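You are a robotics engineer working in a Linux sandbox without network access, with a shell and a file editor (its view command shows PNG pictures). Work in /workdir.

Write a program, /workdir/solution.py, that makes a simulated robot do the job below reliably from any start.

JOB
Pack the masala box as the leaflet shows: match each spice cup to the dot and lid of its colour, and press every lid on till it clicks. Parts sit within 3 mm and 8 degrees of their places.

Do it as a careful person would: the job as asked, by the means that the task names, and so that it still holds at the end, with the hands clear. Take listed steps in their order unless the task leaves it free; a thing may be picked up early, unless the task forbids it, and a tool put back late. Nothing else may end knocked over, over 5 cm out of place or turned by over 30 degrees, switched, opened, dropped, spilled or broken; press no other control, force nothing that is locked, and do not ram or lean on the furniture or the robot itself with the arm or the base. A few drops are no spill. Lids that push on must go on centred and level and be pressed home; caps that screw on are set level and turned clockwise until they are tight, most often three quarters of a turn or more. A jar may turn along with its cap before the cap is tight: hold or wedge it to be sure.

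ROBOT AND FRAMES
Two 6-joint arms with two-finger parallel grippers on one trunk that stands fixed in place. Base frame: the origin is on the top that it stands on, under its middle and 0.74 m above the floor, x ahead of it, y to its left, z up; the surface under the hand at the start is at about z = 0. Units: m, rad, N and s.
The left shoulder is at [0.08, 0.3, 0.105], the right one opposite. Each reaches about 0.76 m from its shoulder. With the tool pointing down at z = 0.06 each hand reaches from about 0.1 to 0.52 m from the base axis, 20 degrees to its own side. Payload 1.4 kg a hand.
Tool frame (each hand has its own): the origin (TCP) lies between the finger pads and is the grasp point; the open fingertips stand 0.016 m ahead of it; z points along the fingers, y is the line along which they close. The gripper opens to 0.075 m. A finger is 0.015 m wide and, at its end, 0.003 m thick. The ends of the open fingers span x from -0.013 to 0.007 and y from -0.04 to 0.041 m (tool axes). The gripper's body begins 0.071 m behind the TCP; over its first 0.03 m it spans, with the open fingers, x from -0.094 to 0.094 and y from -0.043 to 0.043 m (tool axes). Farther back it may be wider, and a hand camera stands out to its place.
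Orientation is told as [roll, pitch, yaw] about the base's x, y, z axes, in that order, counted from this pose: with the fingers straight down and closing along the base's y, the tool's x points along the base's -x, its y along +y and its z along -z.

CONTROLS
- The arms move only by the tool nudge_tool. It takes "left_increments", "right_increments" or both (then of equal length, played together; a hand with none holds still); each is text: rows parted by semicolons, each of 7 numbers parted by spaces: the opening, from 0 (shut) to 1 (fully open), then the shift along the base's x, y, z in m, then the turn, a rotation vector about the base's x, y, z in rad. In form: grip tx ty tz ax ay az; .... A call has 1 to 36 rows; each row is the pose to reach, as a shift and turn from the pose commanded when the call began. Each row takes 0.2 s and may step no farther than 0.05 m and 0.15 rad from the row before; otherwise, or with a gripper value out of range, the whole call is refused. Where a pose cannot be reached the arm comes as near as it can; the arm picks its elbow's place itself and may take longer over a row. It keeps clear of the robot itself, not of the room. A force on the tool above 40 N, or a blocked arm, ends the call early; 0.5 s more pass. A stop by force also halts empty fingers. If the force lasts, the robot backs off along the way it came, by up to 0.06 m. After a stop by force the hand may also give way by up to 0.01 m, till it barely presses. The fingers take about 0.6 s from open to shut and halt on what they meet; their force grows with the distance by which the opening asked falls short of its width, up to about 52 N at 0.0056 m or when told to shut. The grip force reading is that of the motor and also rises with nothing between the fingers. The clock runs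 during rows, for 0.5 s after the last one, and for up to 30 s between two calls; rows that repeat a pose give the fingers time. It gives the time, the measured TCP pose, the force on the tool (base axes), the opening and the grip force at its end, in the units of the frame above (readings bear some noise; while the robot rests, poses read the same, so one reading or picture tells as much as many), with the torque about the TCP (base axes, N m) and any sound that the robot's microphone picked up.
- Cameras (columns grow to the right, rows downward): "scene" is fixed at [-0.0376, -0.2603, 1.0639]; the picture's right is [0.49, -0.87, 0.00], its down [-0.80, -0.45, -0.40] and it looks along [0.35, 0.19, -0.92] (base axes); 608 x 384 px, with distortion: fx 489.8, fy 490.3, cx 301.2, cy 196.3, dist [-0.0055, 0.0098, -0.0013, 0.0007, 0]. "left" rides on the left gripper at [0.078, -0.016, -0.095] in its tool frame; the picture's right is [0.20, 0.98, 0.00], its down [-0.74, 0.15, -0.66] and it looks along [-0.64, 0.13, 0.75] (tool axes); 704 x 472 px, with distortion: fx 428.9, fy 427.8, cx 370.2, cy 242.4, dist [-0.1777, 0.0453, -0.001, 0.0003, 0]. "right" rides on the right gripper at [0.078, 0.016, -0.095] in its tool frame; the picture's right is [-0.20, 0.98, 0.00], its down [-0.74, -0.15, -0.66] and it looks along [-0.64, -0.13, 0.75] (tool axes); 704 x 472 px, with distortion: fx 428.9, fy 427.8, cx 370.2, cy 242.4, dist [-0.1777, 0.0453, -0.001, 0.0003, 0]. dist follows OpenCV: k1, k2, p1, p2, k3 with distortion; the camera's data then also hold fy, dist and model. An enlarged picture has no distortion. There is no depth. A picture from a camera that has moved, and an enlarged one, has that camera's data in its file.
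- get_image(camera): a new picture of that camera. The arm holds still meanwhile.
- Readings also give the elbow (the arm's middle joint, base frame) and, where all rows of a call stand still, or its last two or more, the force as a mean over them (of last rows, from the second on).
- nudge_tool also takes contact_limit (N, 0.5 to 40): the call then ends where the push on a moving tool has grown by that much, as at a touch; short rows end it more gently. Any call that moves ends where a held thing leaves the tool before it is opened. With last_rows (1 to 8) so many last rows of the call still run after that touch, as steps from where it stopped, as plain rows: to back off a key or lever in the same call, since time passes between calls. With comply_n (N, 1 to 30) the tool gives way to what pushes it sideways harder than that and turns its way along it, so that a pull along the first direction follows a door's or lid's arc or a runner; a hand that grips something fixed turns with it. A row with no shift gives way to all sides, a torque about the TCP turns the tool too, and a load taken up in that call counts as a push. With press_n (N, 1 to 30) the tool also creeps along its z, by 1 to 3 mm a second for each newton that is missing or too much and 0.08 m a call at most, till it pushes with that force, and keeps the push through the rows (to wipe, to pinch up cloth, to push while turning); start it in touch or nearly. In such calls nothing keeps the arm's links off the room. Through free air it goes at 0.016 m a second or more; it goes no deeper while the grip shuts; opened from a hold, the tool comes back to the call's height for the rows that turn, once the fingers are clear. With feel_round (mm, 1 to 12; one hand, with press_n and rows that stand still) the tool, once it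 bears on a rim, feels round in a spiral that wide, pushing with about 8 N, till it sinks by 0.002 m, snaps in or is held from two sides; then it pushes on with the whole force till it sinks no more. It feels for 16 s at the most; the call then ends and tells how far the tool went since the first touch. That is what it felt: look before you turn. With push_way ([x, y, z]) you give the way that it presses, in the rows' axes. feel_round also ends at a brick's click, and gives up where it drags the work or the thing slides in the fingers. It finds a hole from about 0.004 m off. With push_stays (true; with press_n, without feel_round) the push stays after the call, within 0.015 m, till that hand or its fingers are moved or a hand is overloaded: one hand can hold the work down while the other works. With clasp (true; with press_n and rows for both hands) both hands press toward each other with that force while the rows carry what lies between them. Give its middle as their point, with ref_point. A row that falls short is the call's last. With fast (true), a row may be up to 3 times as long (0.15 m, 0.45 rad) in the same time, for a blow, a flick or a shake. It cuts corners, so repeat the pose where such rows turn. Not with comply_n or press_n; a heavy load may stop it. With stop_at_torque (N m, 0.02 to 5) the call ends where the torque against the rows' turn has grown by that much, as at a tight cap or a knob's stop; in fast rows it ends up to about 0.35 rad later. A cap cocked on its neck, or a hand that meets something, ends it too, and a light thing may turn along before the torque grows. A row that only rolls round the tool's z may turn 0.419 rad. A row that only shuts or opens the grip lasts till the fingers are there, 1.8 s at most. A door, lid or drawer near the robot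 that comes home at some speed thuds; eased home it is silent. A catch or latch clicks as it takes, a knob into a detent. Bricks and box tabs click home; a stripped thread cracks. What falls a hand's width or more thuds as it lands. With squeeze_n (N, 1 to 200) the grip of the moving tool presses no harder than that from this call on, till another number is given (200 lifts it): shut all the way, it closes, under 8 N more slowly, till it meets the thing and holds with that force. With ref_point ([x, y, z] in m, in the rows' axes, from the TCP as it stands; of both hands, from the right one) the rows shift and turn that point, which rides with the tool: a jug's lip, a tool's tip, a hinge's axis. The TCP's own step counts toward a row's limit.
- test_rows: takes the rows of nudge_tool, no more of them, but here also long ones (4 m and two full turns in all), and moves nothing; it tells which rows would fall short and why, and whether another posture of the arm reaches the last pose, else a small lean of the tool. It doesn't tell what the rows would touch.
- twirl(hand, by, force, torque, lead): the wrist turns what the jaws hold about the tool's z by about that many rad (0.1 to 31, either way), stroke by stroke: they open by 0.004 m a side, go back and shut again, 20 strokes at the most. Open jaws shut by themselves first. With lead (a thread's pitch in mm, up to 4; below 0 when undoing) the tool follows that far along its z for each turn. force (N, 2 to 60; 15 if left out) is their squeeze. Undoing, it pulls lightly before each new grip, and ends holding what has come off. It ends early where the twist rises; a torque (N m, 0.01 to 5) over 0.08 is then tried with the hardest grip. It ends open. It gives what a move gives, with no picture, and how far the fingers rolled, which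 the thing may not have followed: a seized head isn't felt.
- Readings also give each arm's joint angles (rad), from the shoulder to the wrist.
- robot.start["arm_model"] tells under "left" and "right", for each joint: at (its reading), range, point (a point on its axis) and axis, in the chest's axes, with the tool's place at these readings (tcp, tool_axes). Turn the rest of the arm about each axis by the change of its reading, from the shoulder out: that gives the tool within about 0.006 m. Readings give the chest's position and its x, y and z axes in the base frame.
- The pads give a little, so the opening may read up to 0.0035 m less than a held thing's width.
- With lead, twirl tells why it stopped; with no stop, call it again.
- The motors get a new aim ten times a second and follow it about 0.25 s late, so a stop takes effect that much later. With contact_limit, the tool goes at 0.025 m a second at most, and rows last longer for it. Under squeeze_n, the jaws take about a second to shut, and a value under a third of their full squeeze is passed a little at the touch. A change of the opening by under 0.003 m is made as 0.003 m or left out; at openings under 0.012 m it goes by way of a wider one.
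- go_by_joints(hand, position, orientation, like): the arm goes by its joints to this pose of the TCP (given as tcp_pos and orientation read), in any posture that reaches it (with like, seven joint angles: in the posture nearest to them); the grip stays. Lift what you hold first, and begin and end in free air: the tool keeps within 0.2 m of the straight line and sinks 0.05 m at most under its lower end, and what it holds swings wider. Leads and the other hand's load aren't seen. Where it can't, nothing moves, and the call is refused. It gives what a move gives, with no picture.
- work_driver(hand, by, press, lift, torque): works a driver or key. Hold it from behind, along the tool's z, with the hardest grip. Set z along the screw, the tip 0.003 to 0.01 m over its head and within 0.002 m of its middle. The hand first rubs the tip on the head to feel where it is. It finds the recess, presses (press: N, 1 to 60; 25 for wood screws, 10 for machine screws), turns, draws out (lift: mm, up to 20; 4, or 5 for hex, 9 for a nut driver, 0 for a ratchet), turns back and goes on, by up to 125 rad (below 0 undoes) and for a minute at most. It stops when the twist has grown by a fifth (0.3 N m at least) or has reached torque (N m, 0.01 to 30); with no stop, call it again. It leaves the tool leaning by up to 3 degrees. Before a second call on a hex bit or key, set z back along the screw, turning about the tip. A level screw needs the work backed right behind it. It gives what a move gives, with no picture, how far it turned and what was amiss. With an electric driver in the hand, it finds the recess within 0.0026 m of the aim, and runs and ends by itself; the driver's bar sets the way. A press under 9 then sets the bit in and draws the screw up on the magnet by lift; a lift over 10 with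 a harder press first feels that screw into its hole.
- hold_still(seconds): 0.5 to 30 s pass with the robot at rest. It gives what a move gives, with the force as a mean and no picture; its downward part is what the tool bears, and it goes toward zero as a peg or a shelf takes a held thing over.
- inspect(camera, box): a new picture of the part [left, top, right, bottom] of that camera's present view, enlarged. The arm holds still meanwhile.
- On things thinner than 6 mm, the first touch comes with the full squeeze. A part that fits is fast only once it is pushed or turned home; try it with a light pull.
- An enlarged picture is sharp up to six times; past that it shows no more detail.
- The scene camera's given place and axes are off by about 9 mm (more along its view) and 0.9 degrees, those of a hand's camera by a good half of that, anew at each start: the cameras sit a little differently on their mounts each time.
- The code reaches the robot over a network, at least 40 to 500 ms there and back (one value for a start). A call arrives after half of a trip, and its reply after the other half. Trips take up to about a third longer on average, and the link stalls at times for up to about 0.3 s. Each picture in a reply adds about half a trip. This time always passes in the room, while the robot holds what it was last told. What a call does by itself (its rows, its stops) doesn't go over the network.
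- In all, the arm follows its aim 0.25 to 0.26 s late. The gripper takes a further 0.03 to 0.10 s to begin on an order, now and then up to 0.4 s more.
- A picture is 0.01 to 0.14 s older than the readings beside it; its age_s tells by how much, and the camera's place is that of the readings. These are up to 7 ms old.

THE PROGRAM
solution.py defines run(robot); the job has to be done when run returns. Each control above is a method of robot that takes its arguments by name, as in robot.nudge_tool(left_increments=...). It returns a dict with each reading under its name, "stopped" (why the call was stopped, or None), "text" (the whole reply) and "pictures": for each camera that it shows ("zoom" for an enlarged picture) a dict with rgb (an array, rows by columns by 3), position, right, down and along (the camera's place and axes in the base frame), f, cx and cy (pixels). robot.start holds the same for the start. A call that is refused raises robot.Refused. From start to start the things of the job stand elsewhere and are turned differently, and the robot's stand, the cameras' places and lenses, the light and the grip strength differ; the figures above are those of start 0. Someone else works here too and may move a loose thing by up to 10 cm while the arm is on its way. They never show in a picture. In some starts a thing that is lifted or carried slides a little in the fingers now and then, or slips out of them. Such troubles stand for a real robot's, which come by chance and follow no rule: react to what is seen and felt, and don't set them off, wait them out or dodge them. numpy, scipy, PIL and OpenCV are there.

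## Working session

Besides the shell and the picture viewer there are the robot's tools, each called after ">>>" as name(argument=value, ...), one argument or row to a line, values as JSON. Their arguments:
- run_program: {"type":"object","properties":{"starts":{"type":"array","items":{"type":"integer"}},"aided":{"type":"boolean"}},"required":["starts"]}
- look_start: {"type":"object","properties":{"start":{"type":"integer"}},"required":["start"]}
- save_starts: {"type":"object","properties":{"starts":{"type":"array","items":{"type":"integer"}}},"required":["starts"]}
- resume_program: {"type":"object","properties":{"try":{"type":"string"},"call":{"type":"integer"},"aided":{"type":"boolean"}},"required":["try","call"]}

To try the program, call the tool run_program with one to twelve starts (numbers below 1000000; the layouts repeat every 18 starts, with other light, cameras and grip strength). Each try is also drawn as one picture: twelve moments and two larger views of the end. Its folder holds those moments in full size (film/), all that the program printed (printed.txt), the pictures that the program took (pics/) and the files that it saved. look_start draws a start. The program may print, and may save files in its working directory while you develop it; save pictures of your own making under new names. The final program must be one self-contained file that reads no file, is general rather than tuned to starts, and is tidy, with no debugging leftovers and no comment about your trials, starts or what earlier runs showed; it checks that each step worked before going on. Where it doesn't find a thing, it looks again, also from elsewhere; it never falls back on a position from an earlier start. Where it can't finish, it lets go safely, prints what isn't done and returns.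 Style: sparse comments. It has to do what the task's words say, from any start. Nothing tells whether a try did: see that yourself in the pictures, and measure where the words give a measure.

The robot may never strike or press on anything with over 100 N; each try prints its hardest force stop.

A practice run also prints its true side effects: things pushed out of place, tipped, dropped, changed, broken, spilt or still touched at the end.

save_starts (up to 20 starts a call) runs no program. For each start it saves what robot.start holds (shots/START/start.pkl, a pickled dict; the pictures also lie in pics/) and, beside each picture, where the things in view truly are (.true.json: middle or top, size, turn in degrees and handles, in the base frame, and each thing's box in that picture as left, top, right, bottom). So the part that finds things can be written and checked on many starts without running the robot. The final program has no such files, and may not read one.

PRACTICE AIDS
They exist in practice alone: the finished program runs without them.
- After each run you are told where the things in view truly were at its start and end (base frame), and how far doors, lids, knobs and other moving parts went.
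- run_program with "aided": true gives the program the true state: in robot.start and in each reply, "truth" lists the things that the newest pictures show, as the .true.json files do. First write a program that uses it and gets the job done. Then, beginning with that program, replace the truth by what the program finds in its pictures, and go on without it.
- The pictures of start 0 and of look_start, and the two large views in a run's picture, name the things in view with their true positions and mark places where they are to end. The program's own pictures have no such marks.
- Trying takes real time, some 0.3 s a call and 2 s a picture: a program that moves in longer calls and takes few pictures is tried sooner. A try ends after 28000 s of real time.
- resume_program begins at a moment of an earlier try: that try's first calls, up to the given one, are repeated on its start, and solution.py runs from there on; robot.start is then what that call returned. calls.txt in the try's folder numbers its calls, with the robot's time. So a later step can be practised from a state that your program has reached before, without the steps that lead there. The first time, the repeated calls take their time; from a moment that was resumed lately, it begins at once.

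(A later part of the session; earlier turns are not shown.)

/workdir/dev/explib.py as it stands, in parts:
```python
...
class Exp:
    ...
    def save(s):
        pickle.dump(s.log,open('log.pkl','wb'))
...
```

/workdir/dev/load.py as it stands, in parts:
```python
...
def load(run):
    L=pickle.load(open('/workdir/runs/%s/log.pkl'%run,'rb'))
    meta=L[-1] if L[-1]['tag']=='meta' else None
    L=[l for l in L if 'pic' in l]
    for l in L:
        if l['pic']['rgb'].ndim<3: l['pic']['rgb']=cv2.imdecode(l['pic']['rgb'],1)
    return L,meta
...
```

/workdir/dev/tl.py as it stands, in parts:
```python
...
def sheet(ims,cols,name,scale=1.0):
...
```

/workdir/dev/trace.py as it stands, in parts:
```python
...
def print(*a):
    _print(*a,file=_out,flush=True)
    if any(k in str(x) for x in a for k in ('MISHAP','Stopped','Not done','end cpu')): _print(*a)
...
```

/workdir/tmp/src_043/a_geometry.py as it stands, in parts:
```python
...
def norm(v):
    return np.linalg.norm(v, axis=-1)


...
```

View /workdir/tmp/sheet.png

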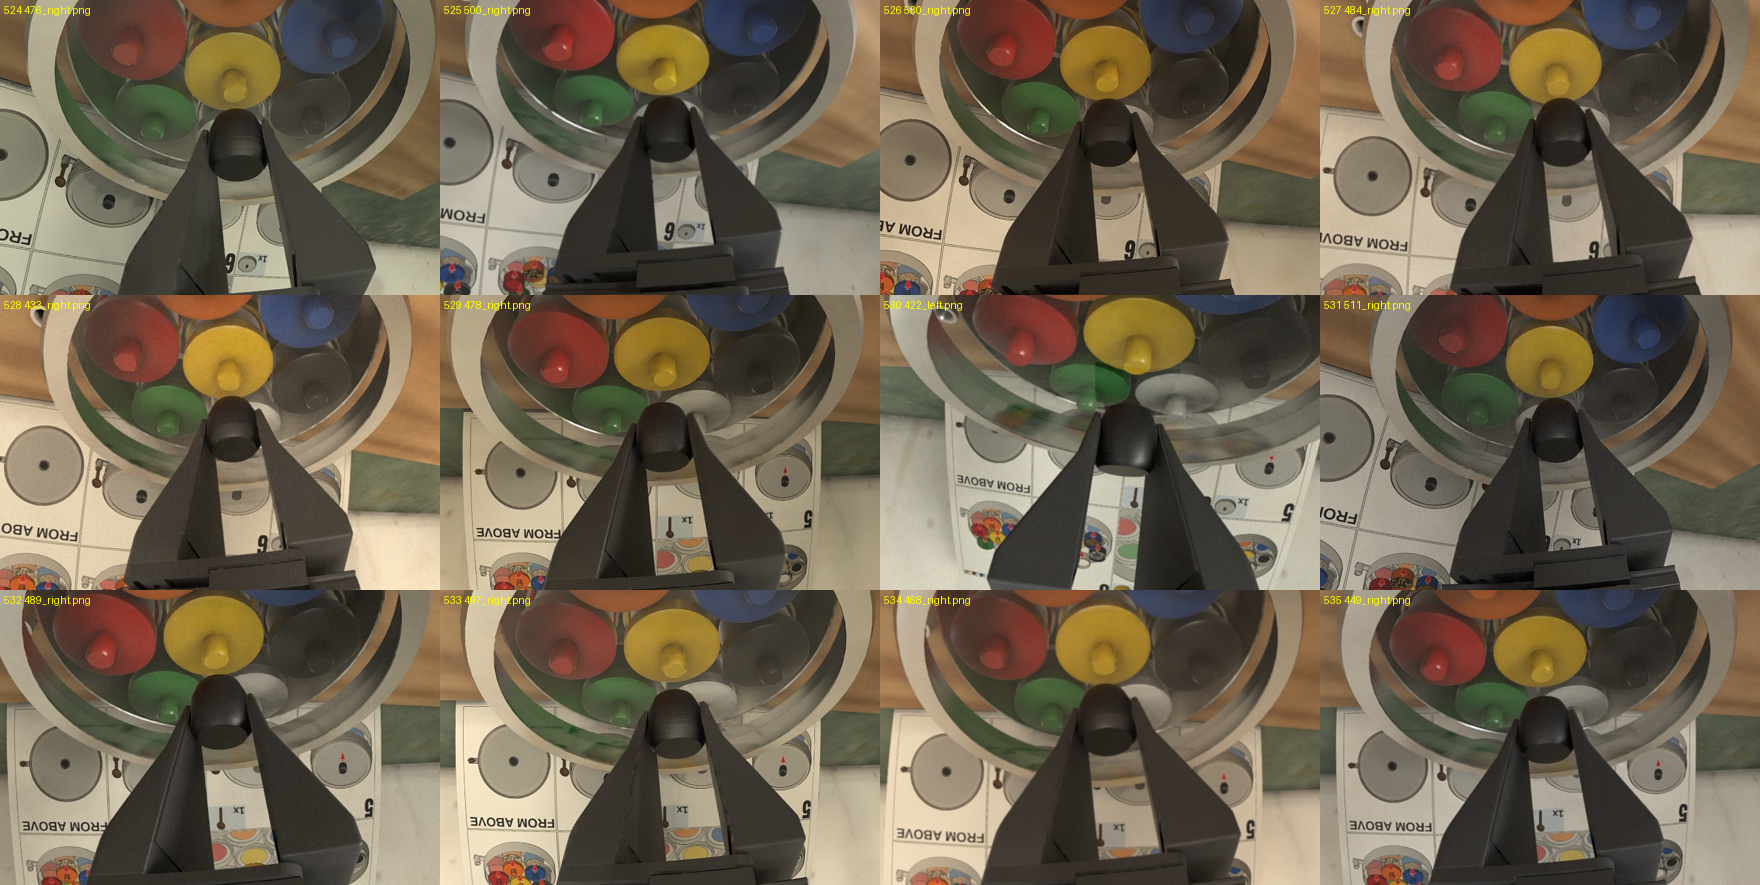

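```bash
cd /workdir && python - <<'E'
import glob,json,os,numpy as np
from PIL import Image, ImageDraw
box={524:(.381,-.02),525:(.432,-.018),526:(.431,-.07),527:(.431,-.12),528:(.381,-.12),529:(.431,-.17),530:(.432,.229),531:(.381,-.02),532:(.431,-.17),533:(.431,-.169),534:(.431,-.17),535:(.431,-.169)}
sel=[]
for s,b in box.items():
    fs=sorted(glob.glob(f'runs/047_start{s}/pics/*.png'))
    for k,f in enumerate(fs):
        if k<17: continue
        j=json.load(open(f[:-4]+'.json')); d=np.array([*b,.032])-j['position']; r=np.linalg.norm(d)
        ray=np.array(j['along'])-0.17*np.array(j['down']); ray/=np.linalg.norm(ray)
        miss=np.linalg.norm(np.cross(d,ray)); slant=np.arccos(-ray[2])
        if miss<.035 and r>.205 and slant<.75:
            print(s,os.path.basename(f),round(r,3),round(miss,3),round(slant,2),[os.path.basename(x)[:3] for x in fs[k-2:k+3]])
            sel+=[(s,fs[k-1]),(s,f),(s,fs[k+1])]
n=len(sel); print(n)
S=Image.new('RGB',(6*300,(n+5)//6*201))
for k,(s,f) in enumerate(sel):
    m=Image.open(f).convert('RGB').resize((300,201)); ImageDraw.Draw(m).text((4,4),f'{s} '+os.path.basename(f),fill='yellow'); S.paste(m,((k%6)*300,(k//6)*201))
S.save('tmp/sheet.png')
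S=Image.new('RGB',(4*400,3*268))
for r,s in enumerate((533,534,535)):
    for c,f in enumerate(sorted(glob.glob(f'runs/047_start{s}/pics/*.png'))[-14:-10]):
        m=Image.open(f).convert('RGB').resize((400,268)); ImageDraw.Draw(m).text((4,4),f'{s} '+os.path.basename(f),fill='yellow'); S.paste(m,(c*400,r*268))
S.save('tmp/s.png')
E
```

```text
524 320_right.png 0.234 0.033 0.47 ['308', '316', '320', '322', '334']
524 341_right.png 0.266 0.009 0.74 ['334', '336', '341', '343', '351']
526 399_right.png 0.255 0.008 0.69 ['387', '395', '399', '401', '403']
528 203_right.png 0.216 0.019 0.75 ['193', '201', '203', '205', '213']
528 205_right.png 0.209 0.022 0.74 ['201', '203', '205', '213', '216']
528 213_right.png 0.218 0.022 0.75 ['203', '205', '213', '216', '222']
528 410_right.png 0.235 0.025 0.6 ['400', '408', '410', '412', '420']
528 420_right.png 0.236 0.027 0.6 ['410', '412', '420', '422', '429']
530 192_left.png 0.226 0.028 0.73 ['183', '190', '192', '194', '202']
530 217_left.png 0.224 0.033 0.69 ['205', '215', '217', '219', '228']
530 371_left.png 0.232 0.025 0.74 ['362', '368', '371', '373', '383']
532 062_right.png 0.266 0.023 0.67 ['049', '057', '062', '064', '067']
532 108_right.png 0.232 0.023 0.72 ['097', '105', '108', '111', '118']
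532 111_right.png 0.214 0.031 0.73 ['105', '108', '111', '118', '123']
532 118_right.png 0.222 0.033 0.73 ['108', '111', '118', '123', '133']
532 255_right.png 0.222 0.018 0.71 ['245', '253', '255', '257', '266']
532 257_right.png 0.212 0.026 0.7 ['253', '255', '257', '266', '270']
532 266_right.png 0.218 0.025 0.7 ['255', '257', '266', '270', '276']
532 459_right.png 0.238 0.033 0.68 ['450', '457', '459', '461', '474']
532 474_right.png 0.236 0.035 0.7 ['459', '461', '474', '476', '485']
533 140_right.png 0.257 0.007 0.66 ['127', '130', '140', '144', '154']
535 197_right.png 0.221 0.021 0.75 ['187', '195', '197', '199', '208']
535 221_right.png 0.225 0.029 0.71 ['211', '218', '221', '223', '233']
535 233_right.png 0.221 0.034 0.73 ['221', '223', '233', '236', '244']
535 427_right.png 0.207 0.035 0.75 ['423', '425', '427', '436', '438']
75
```

View /workdir/tmp/sheet.png

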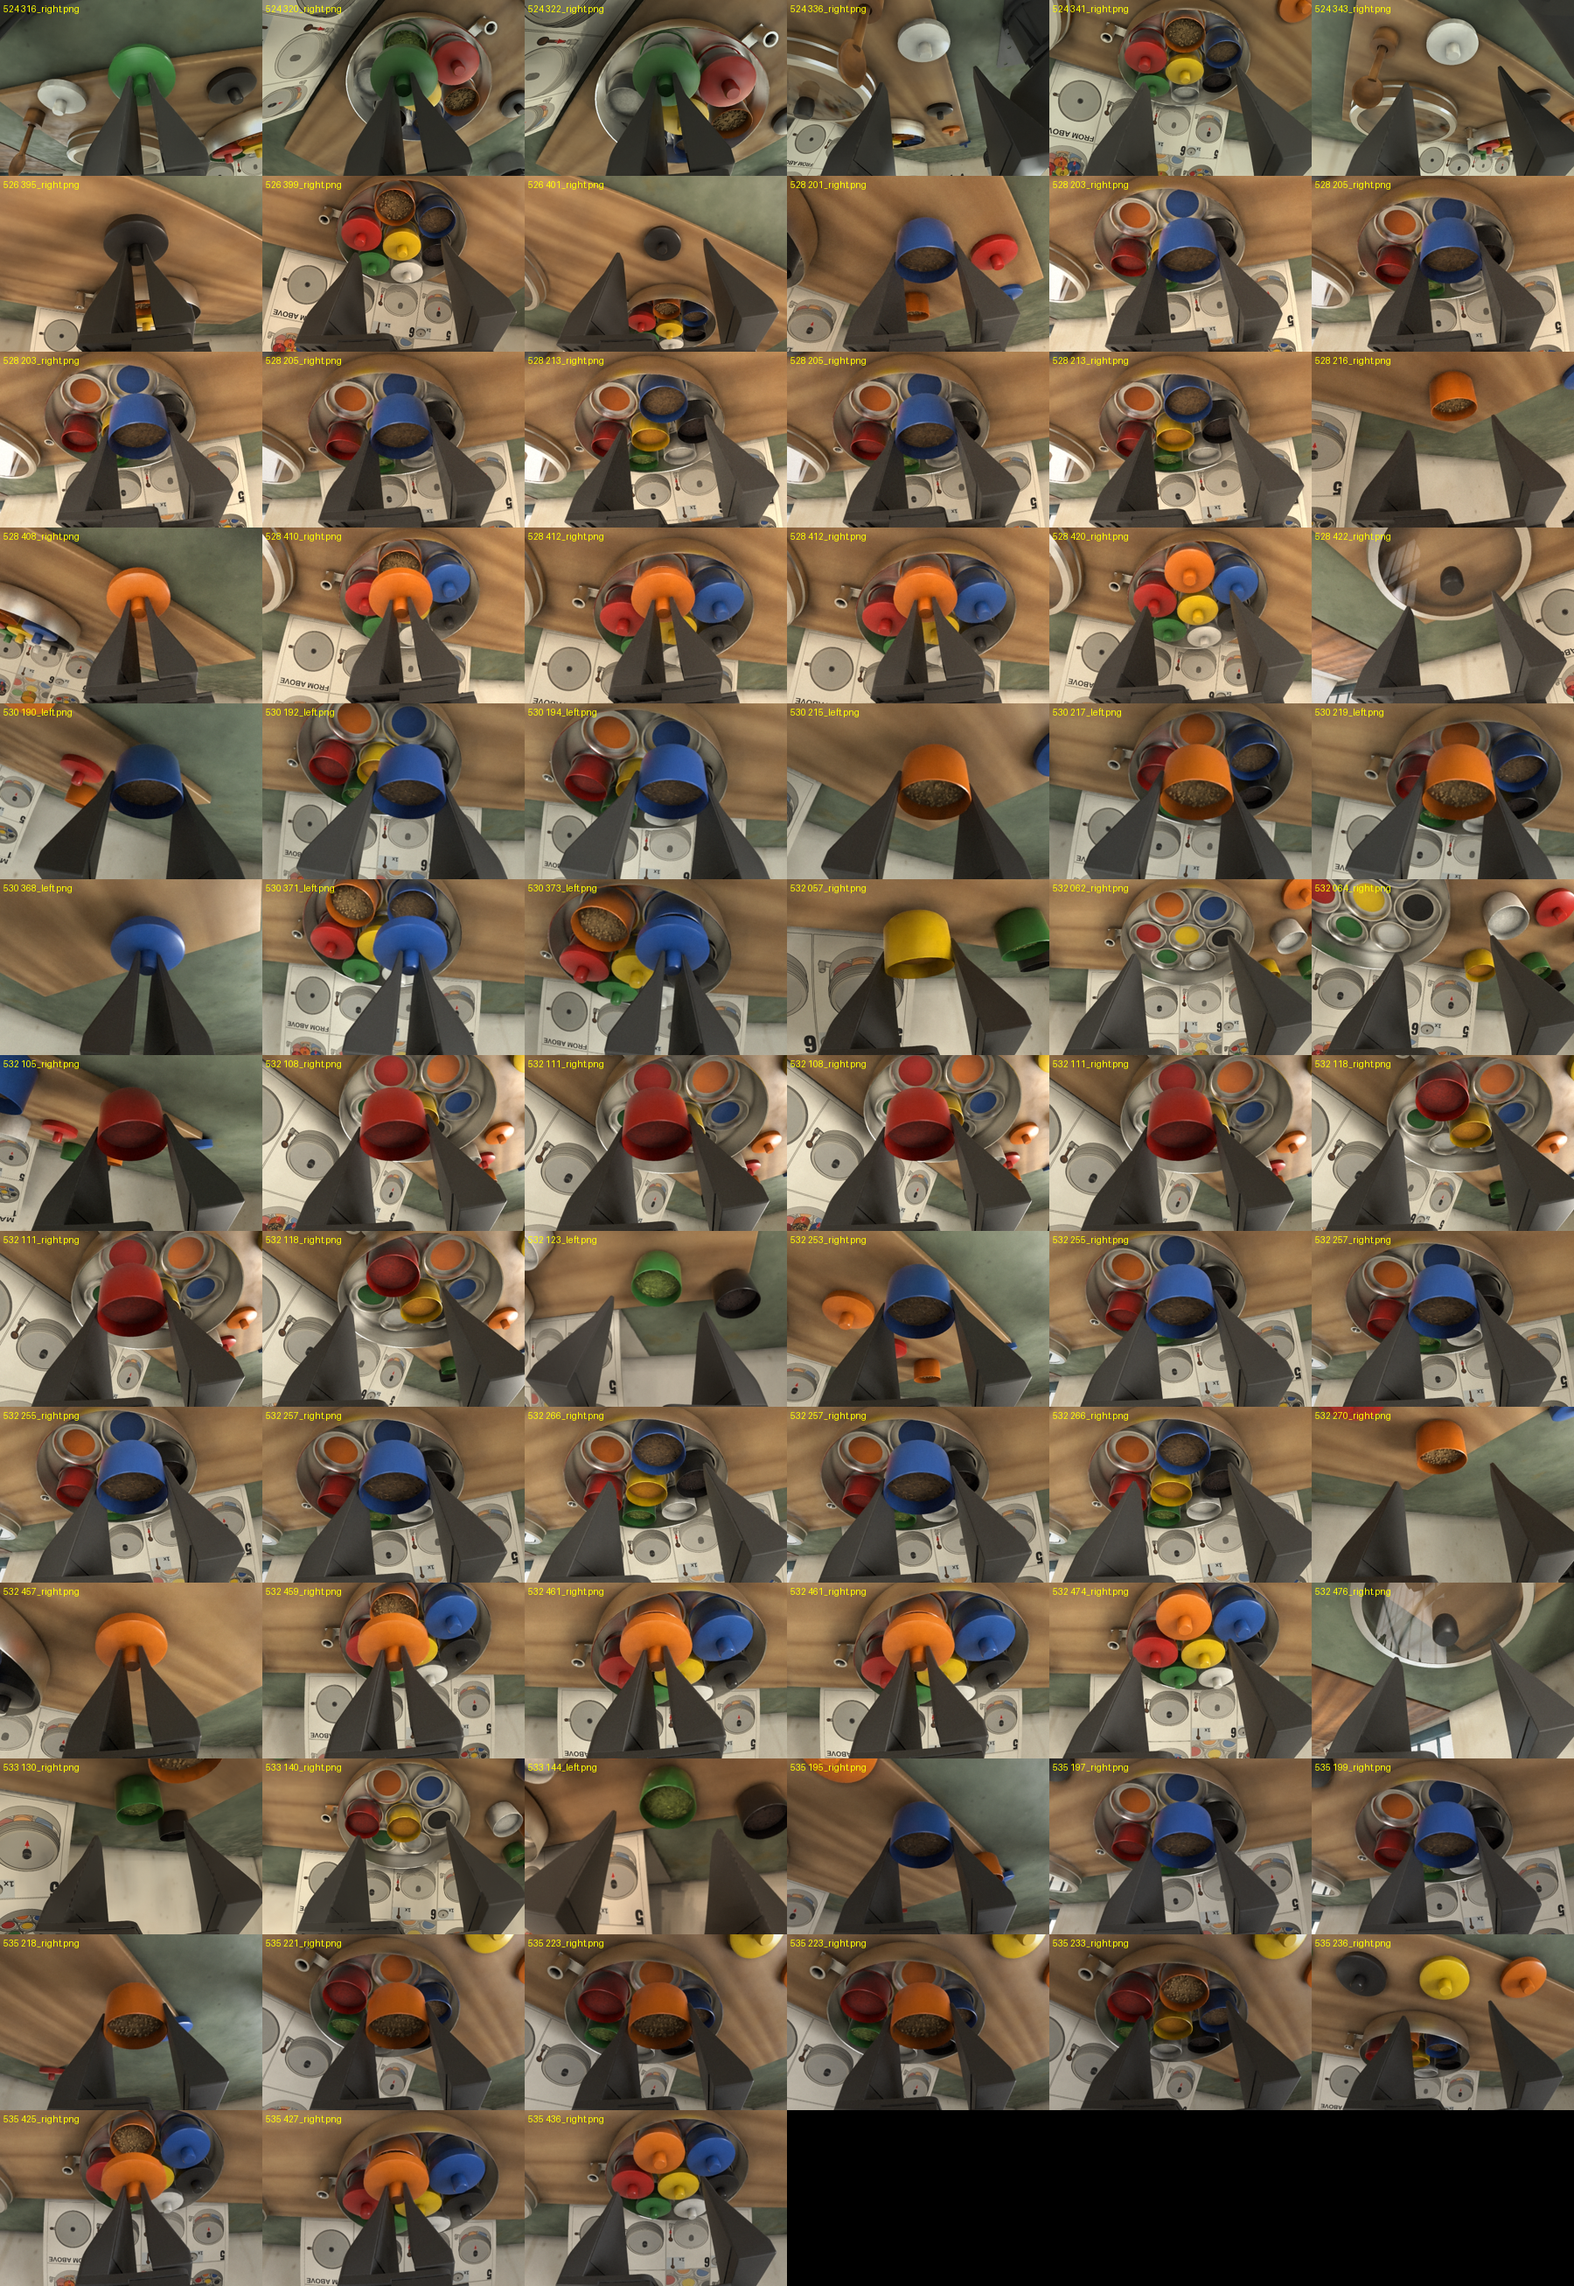

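View /workdir/tmp/s.png

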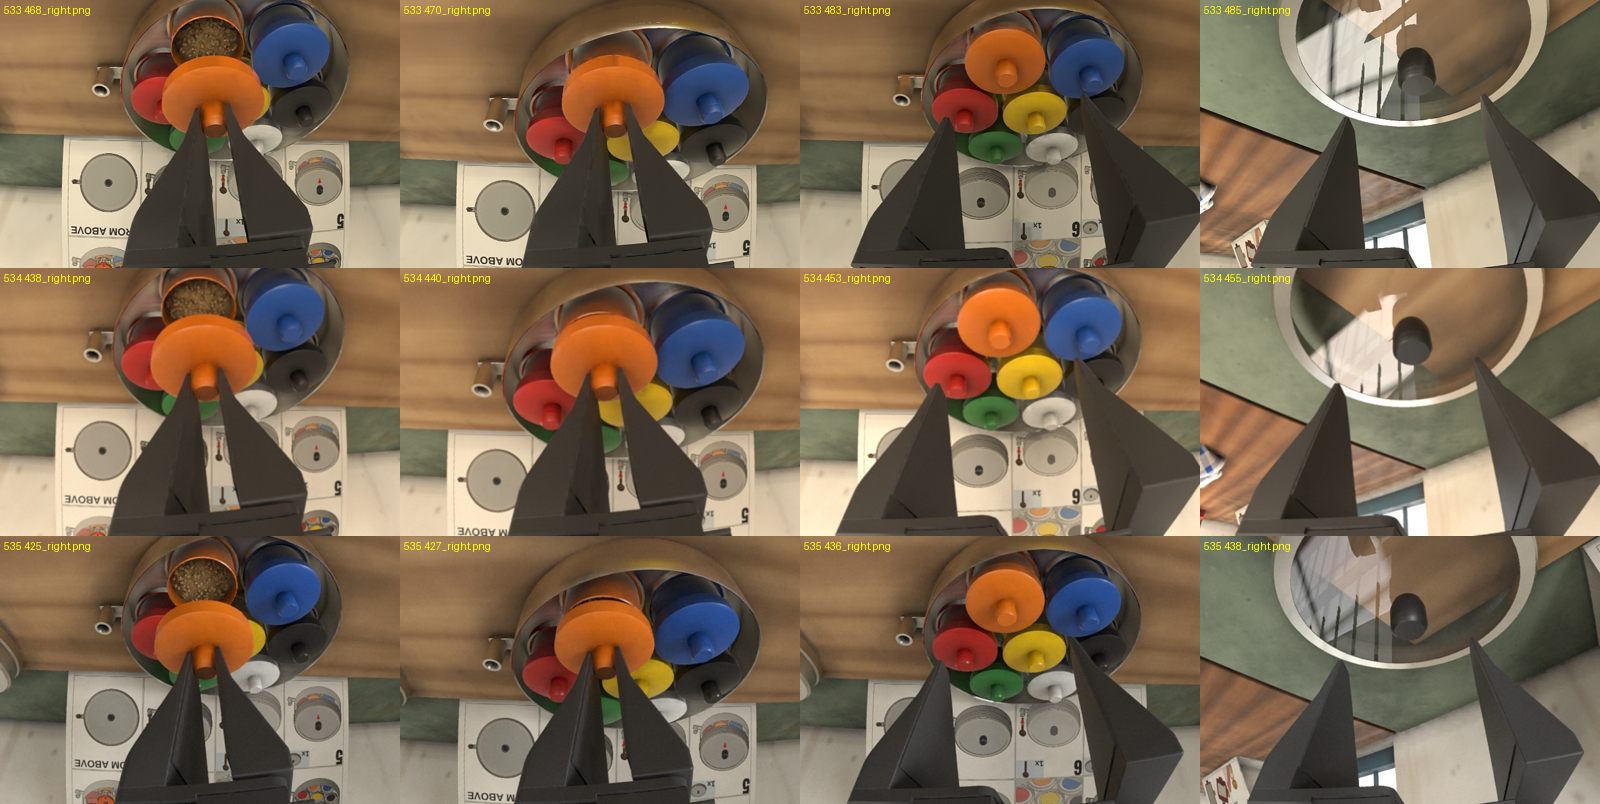

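```bash
cd /workdir && cmp solution.py tmp/final_047.py && echo same && python3 -m py_compile solution.py && echo compiles && wc -l solution.py && grep -nE "open\(|pickle|np\.load|imread|truth" solution.py | head
```

```text
same
compiles
1822 solution.py
```

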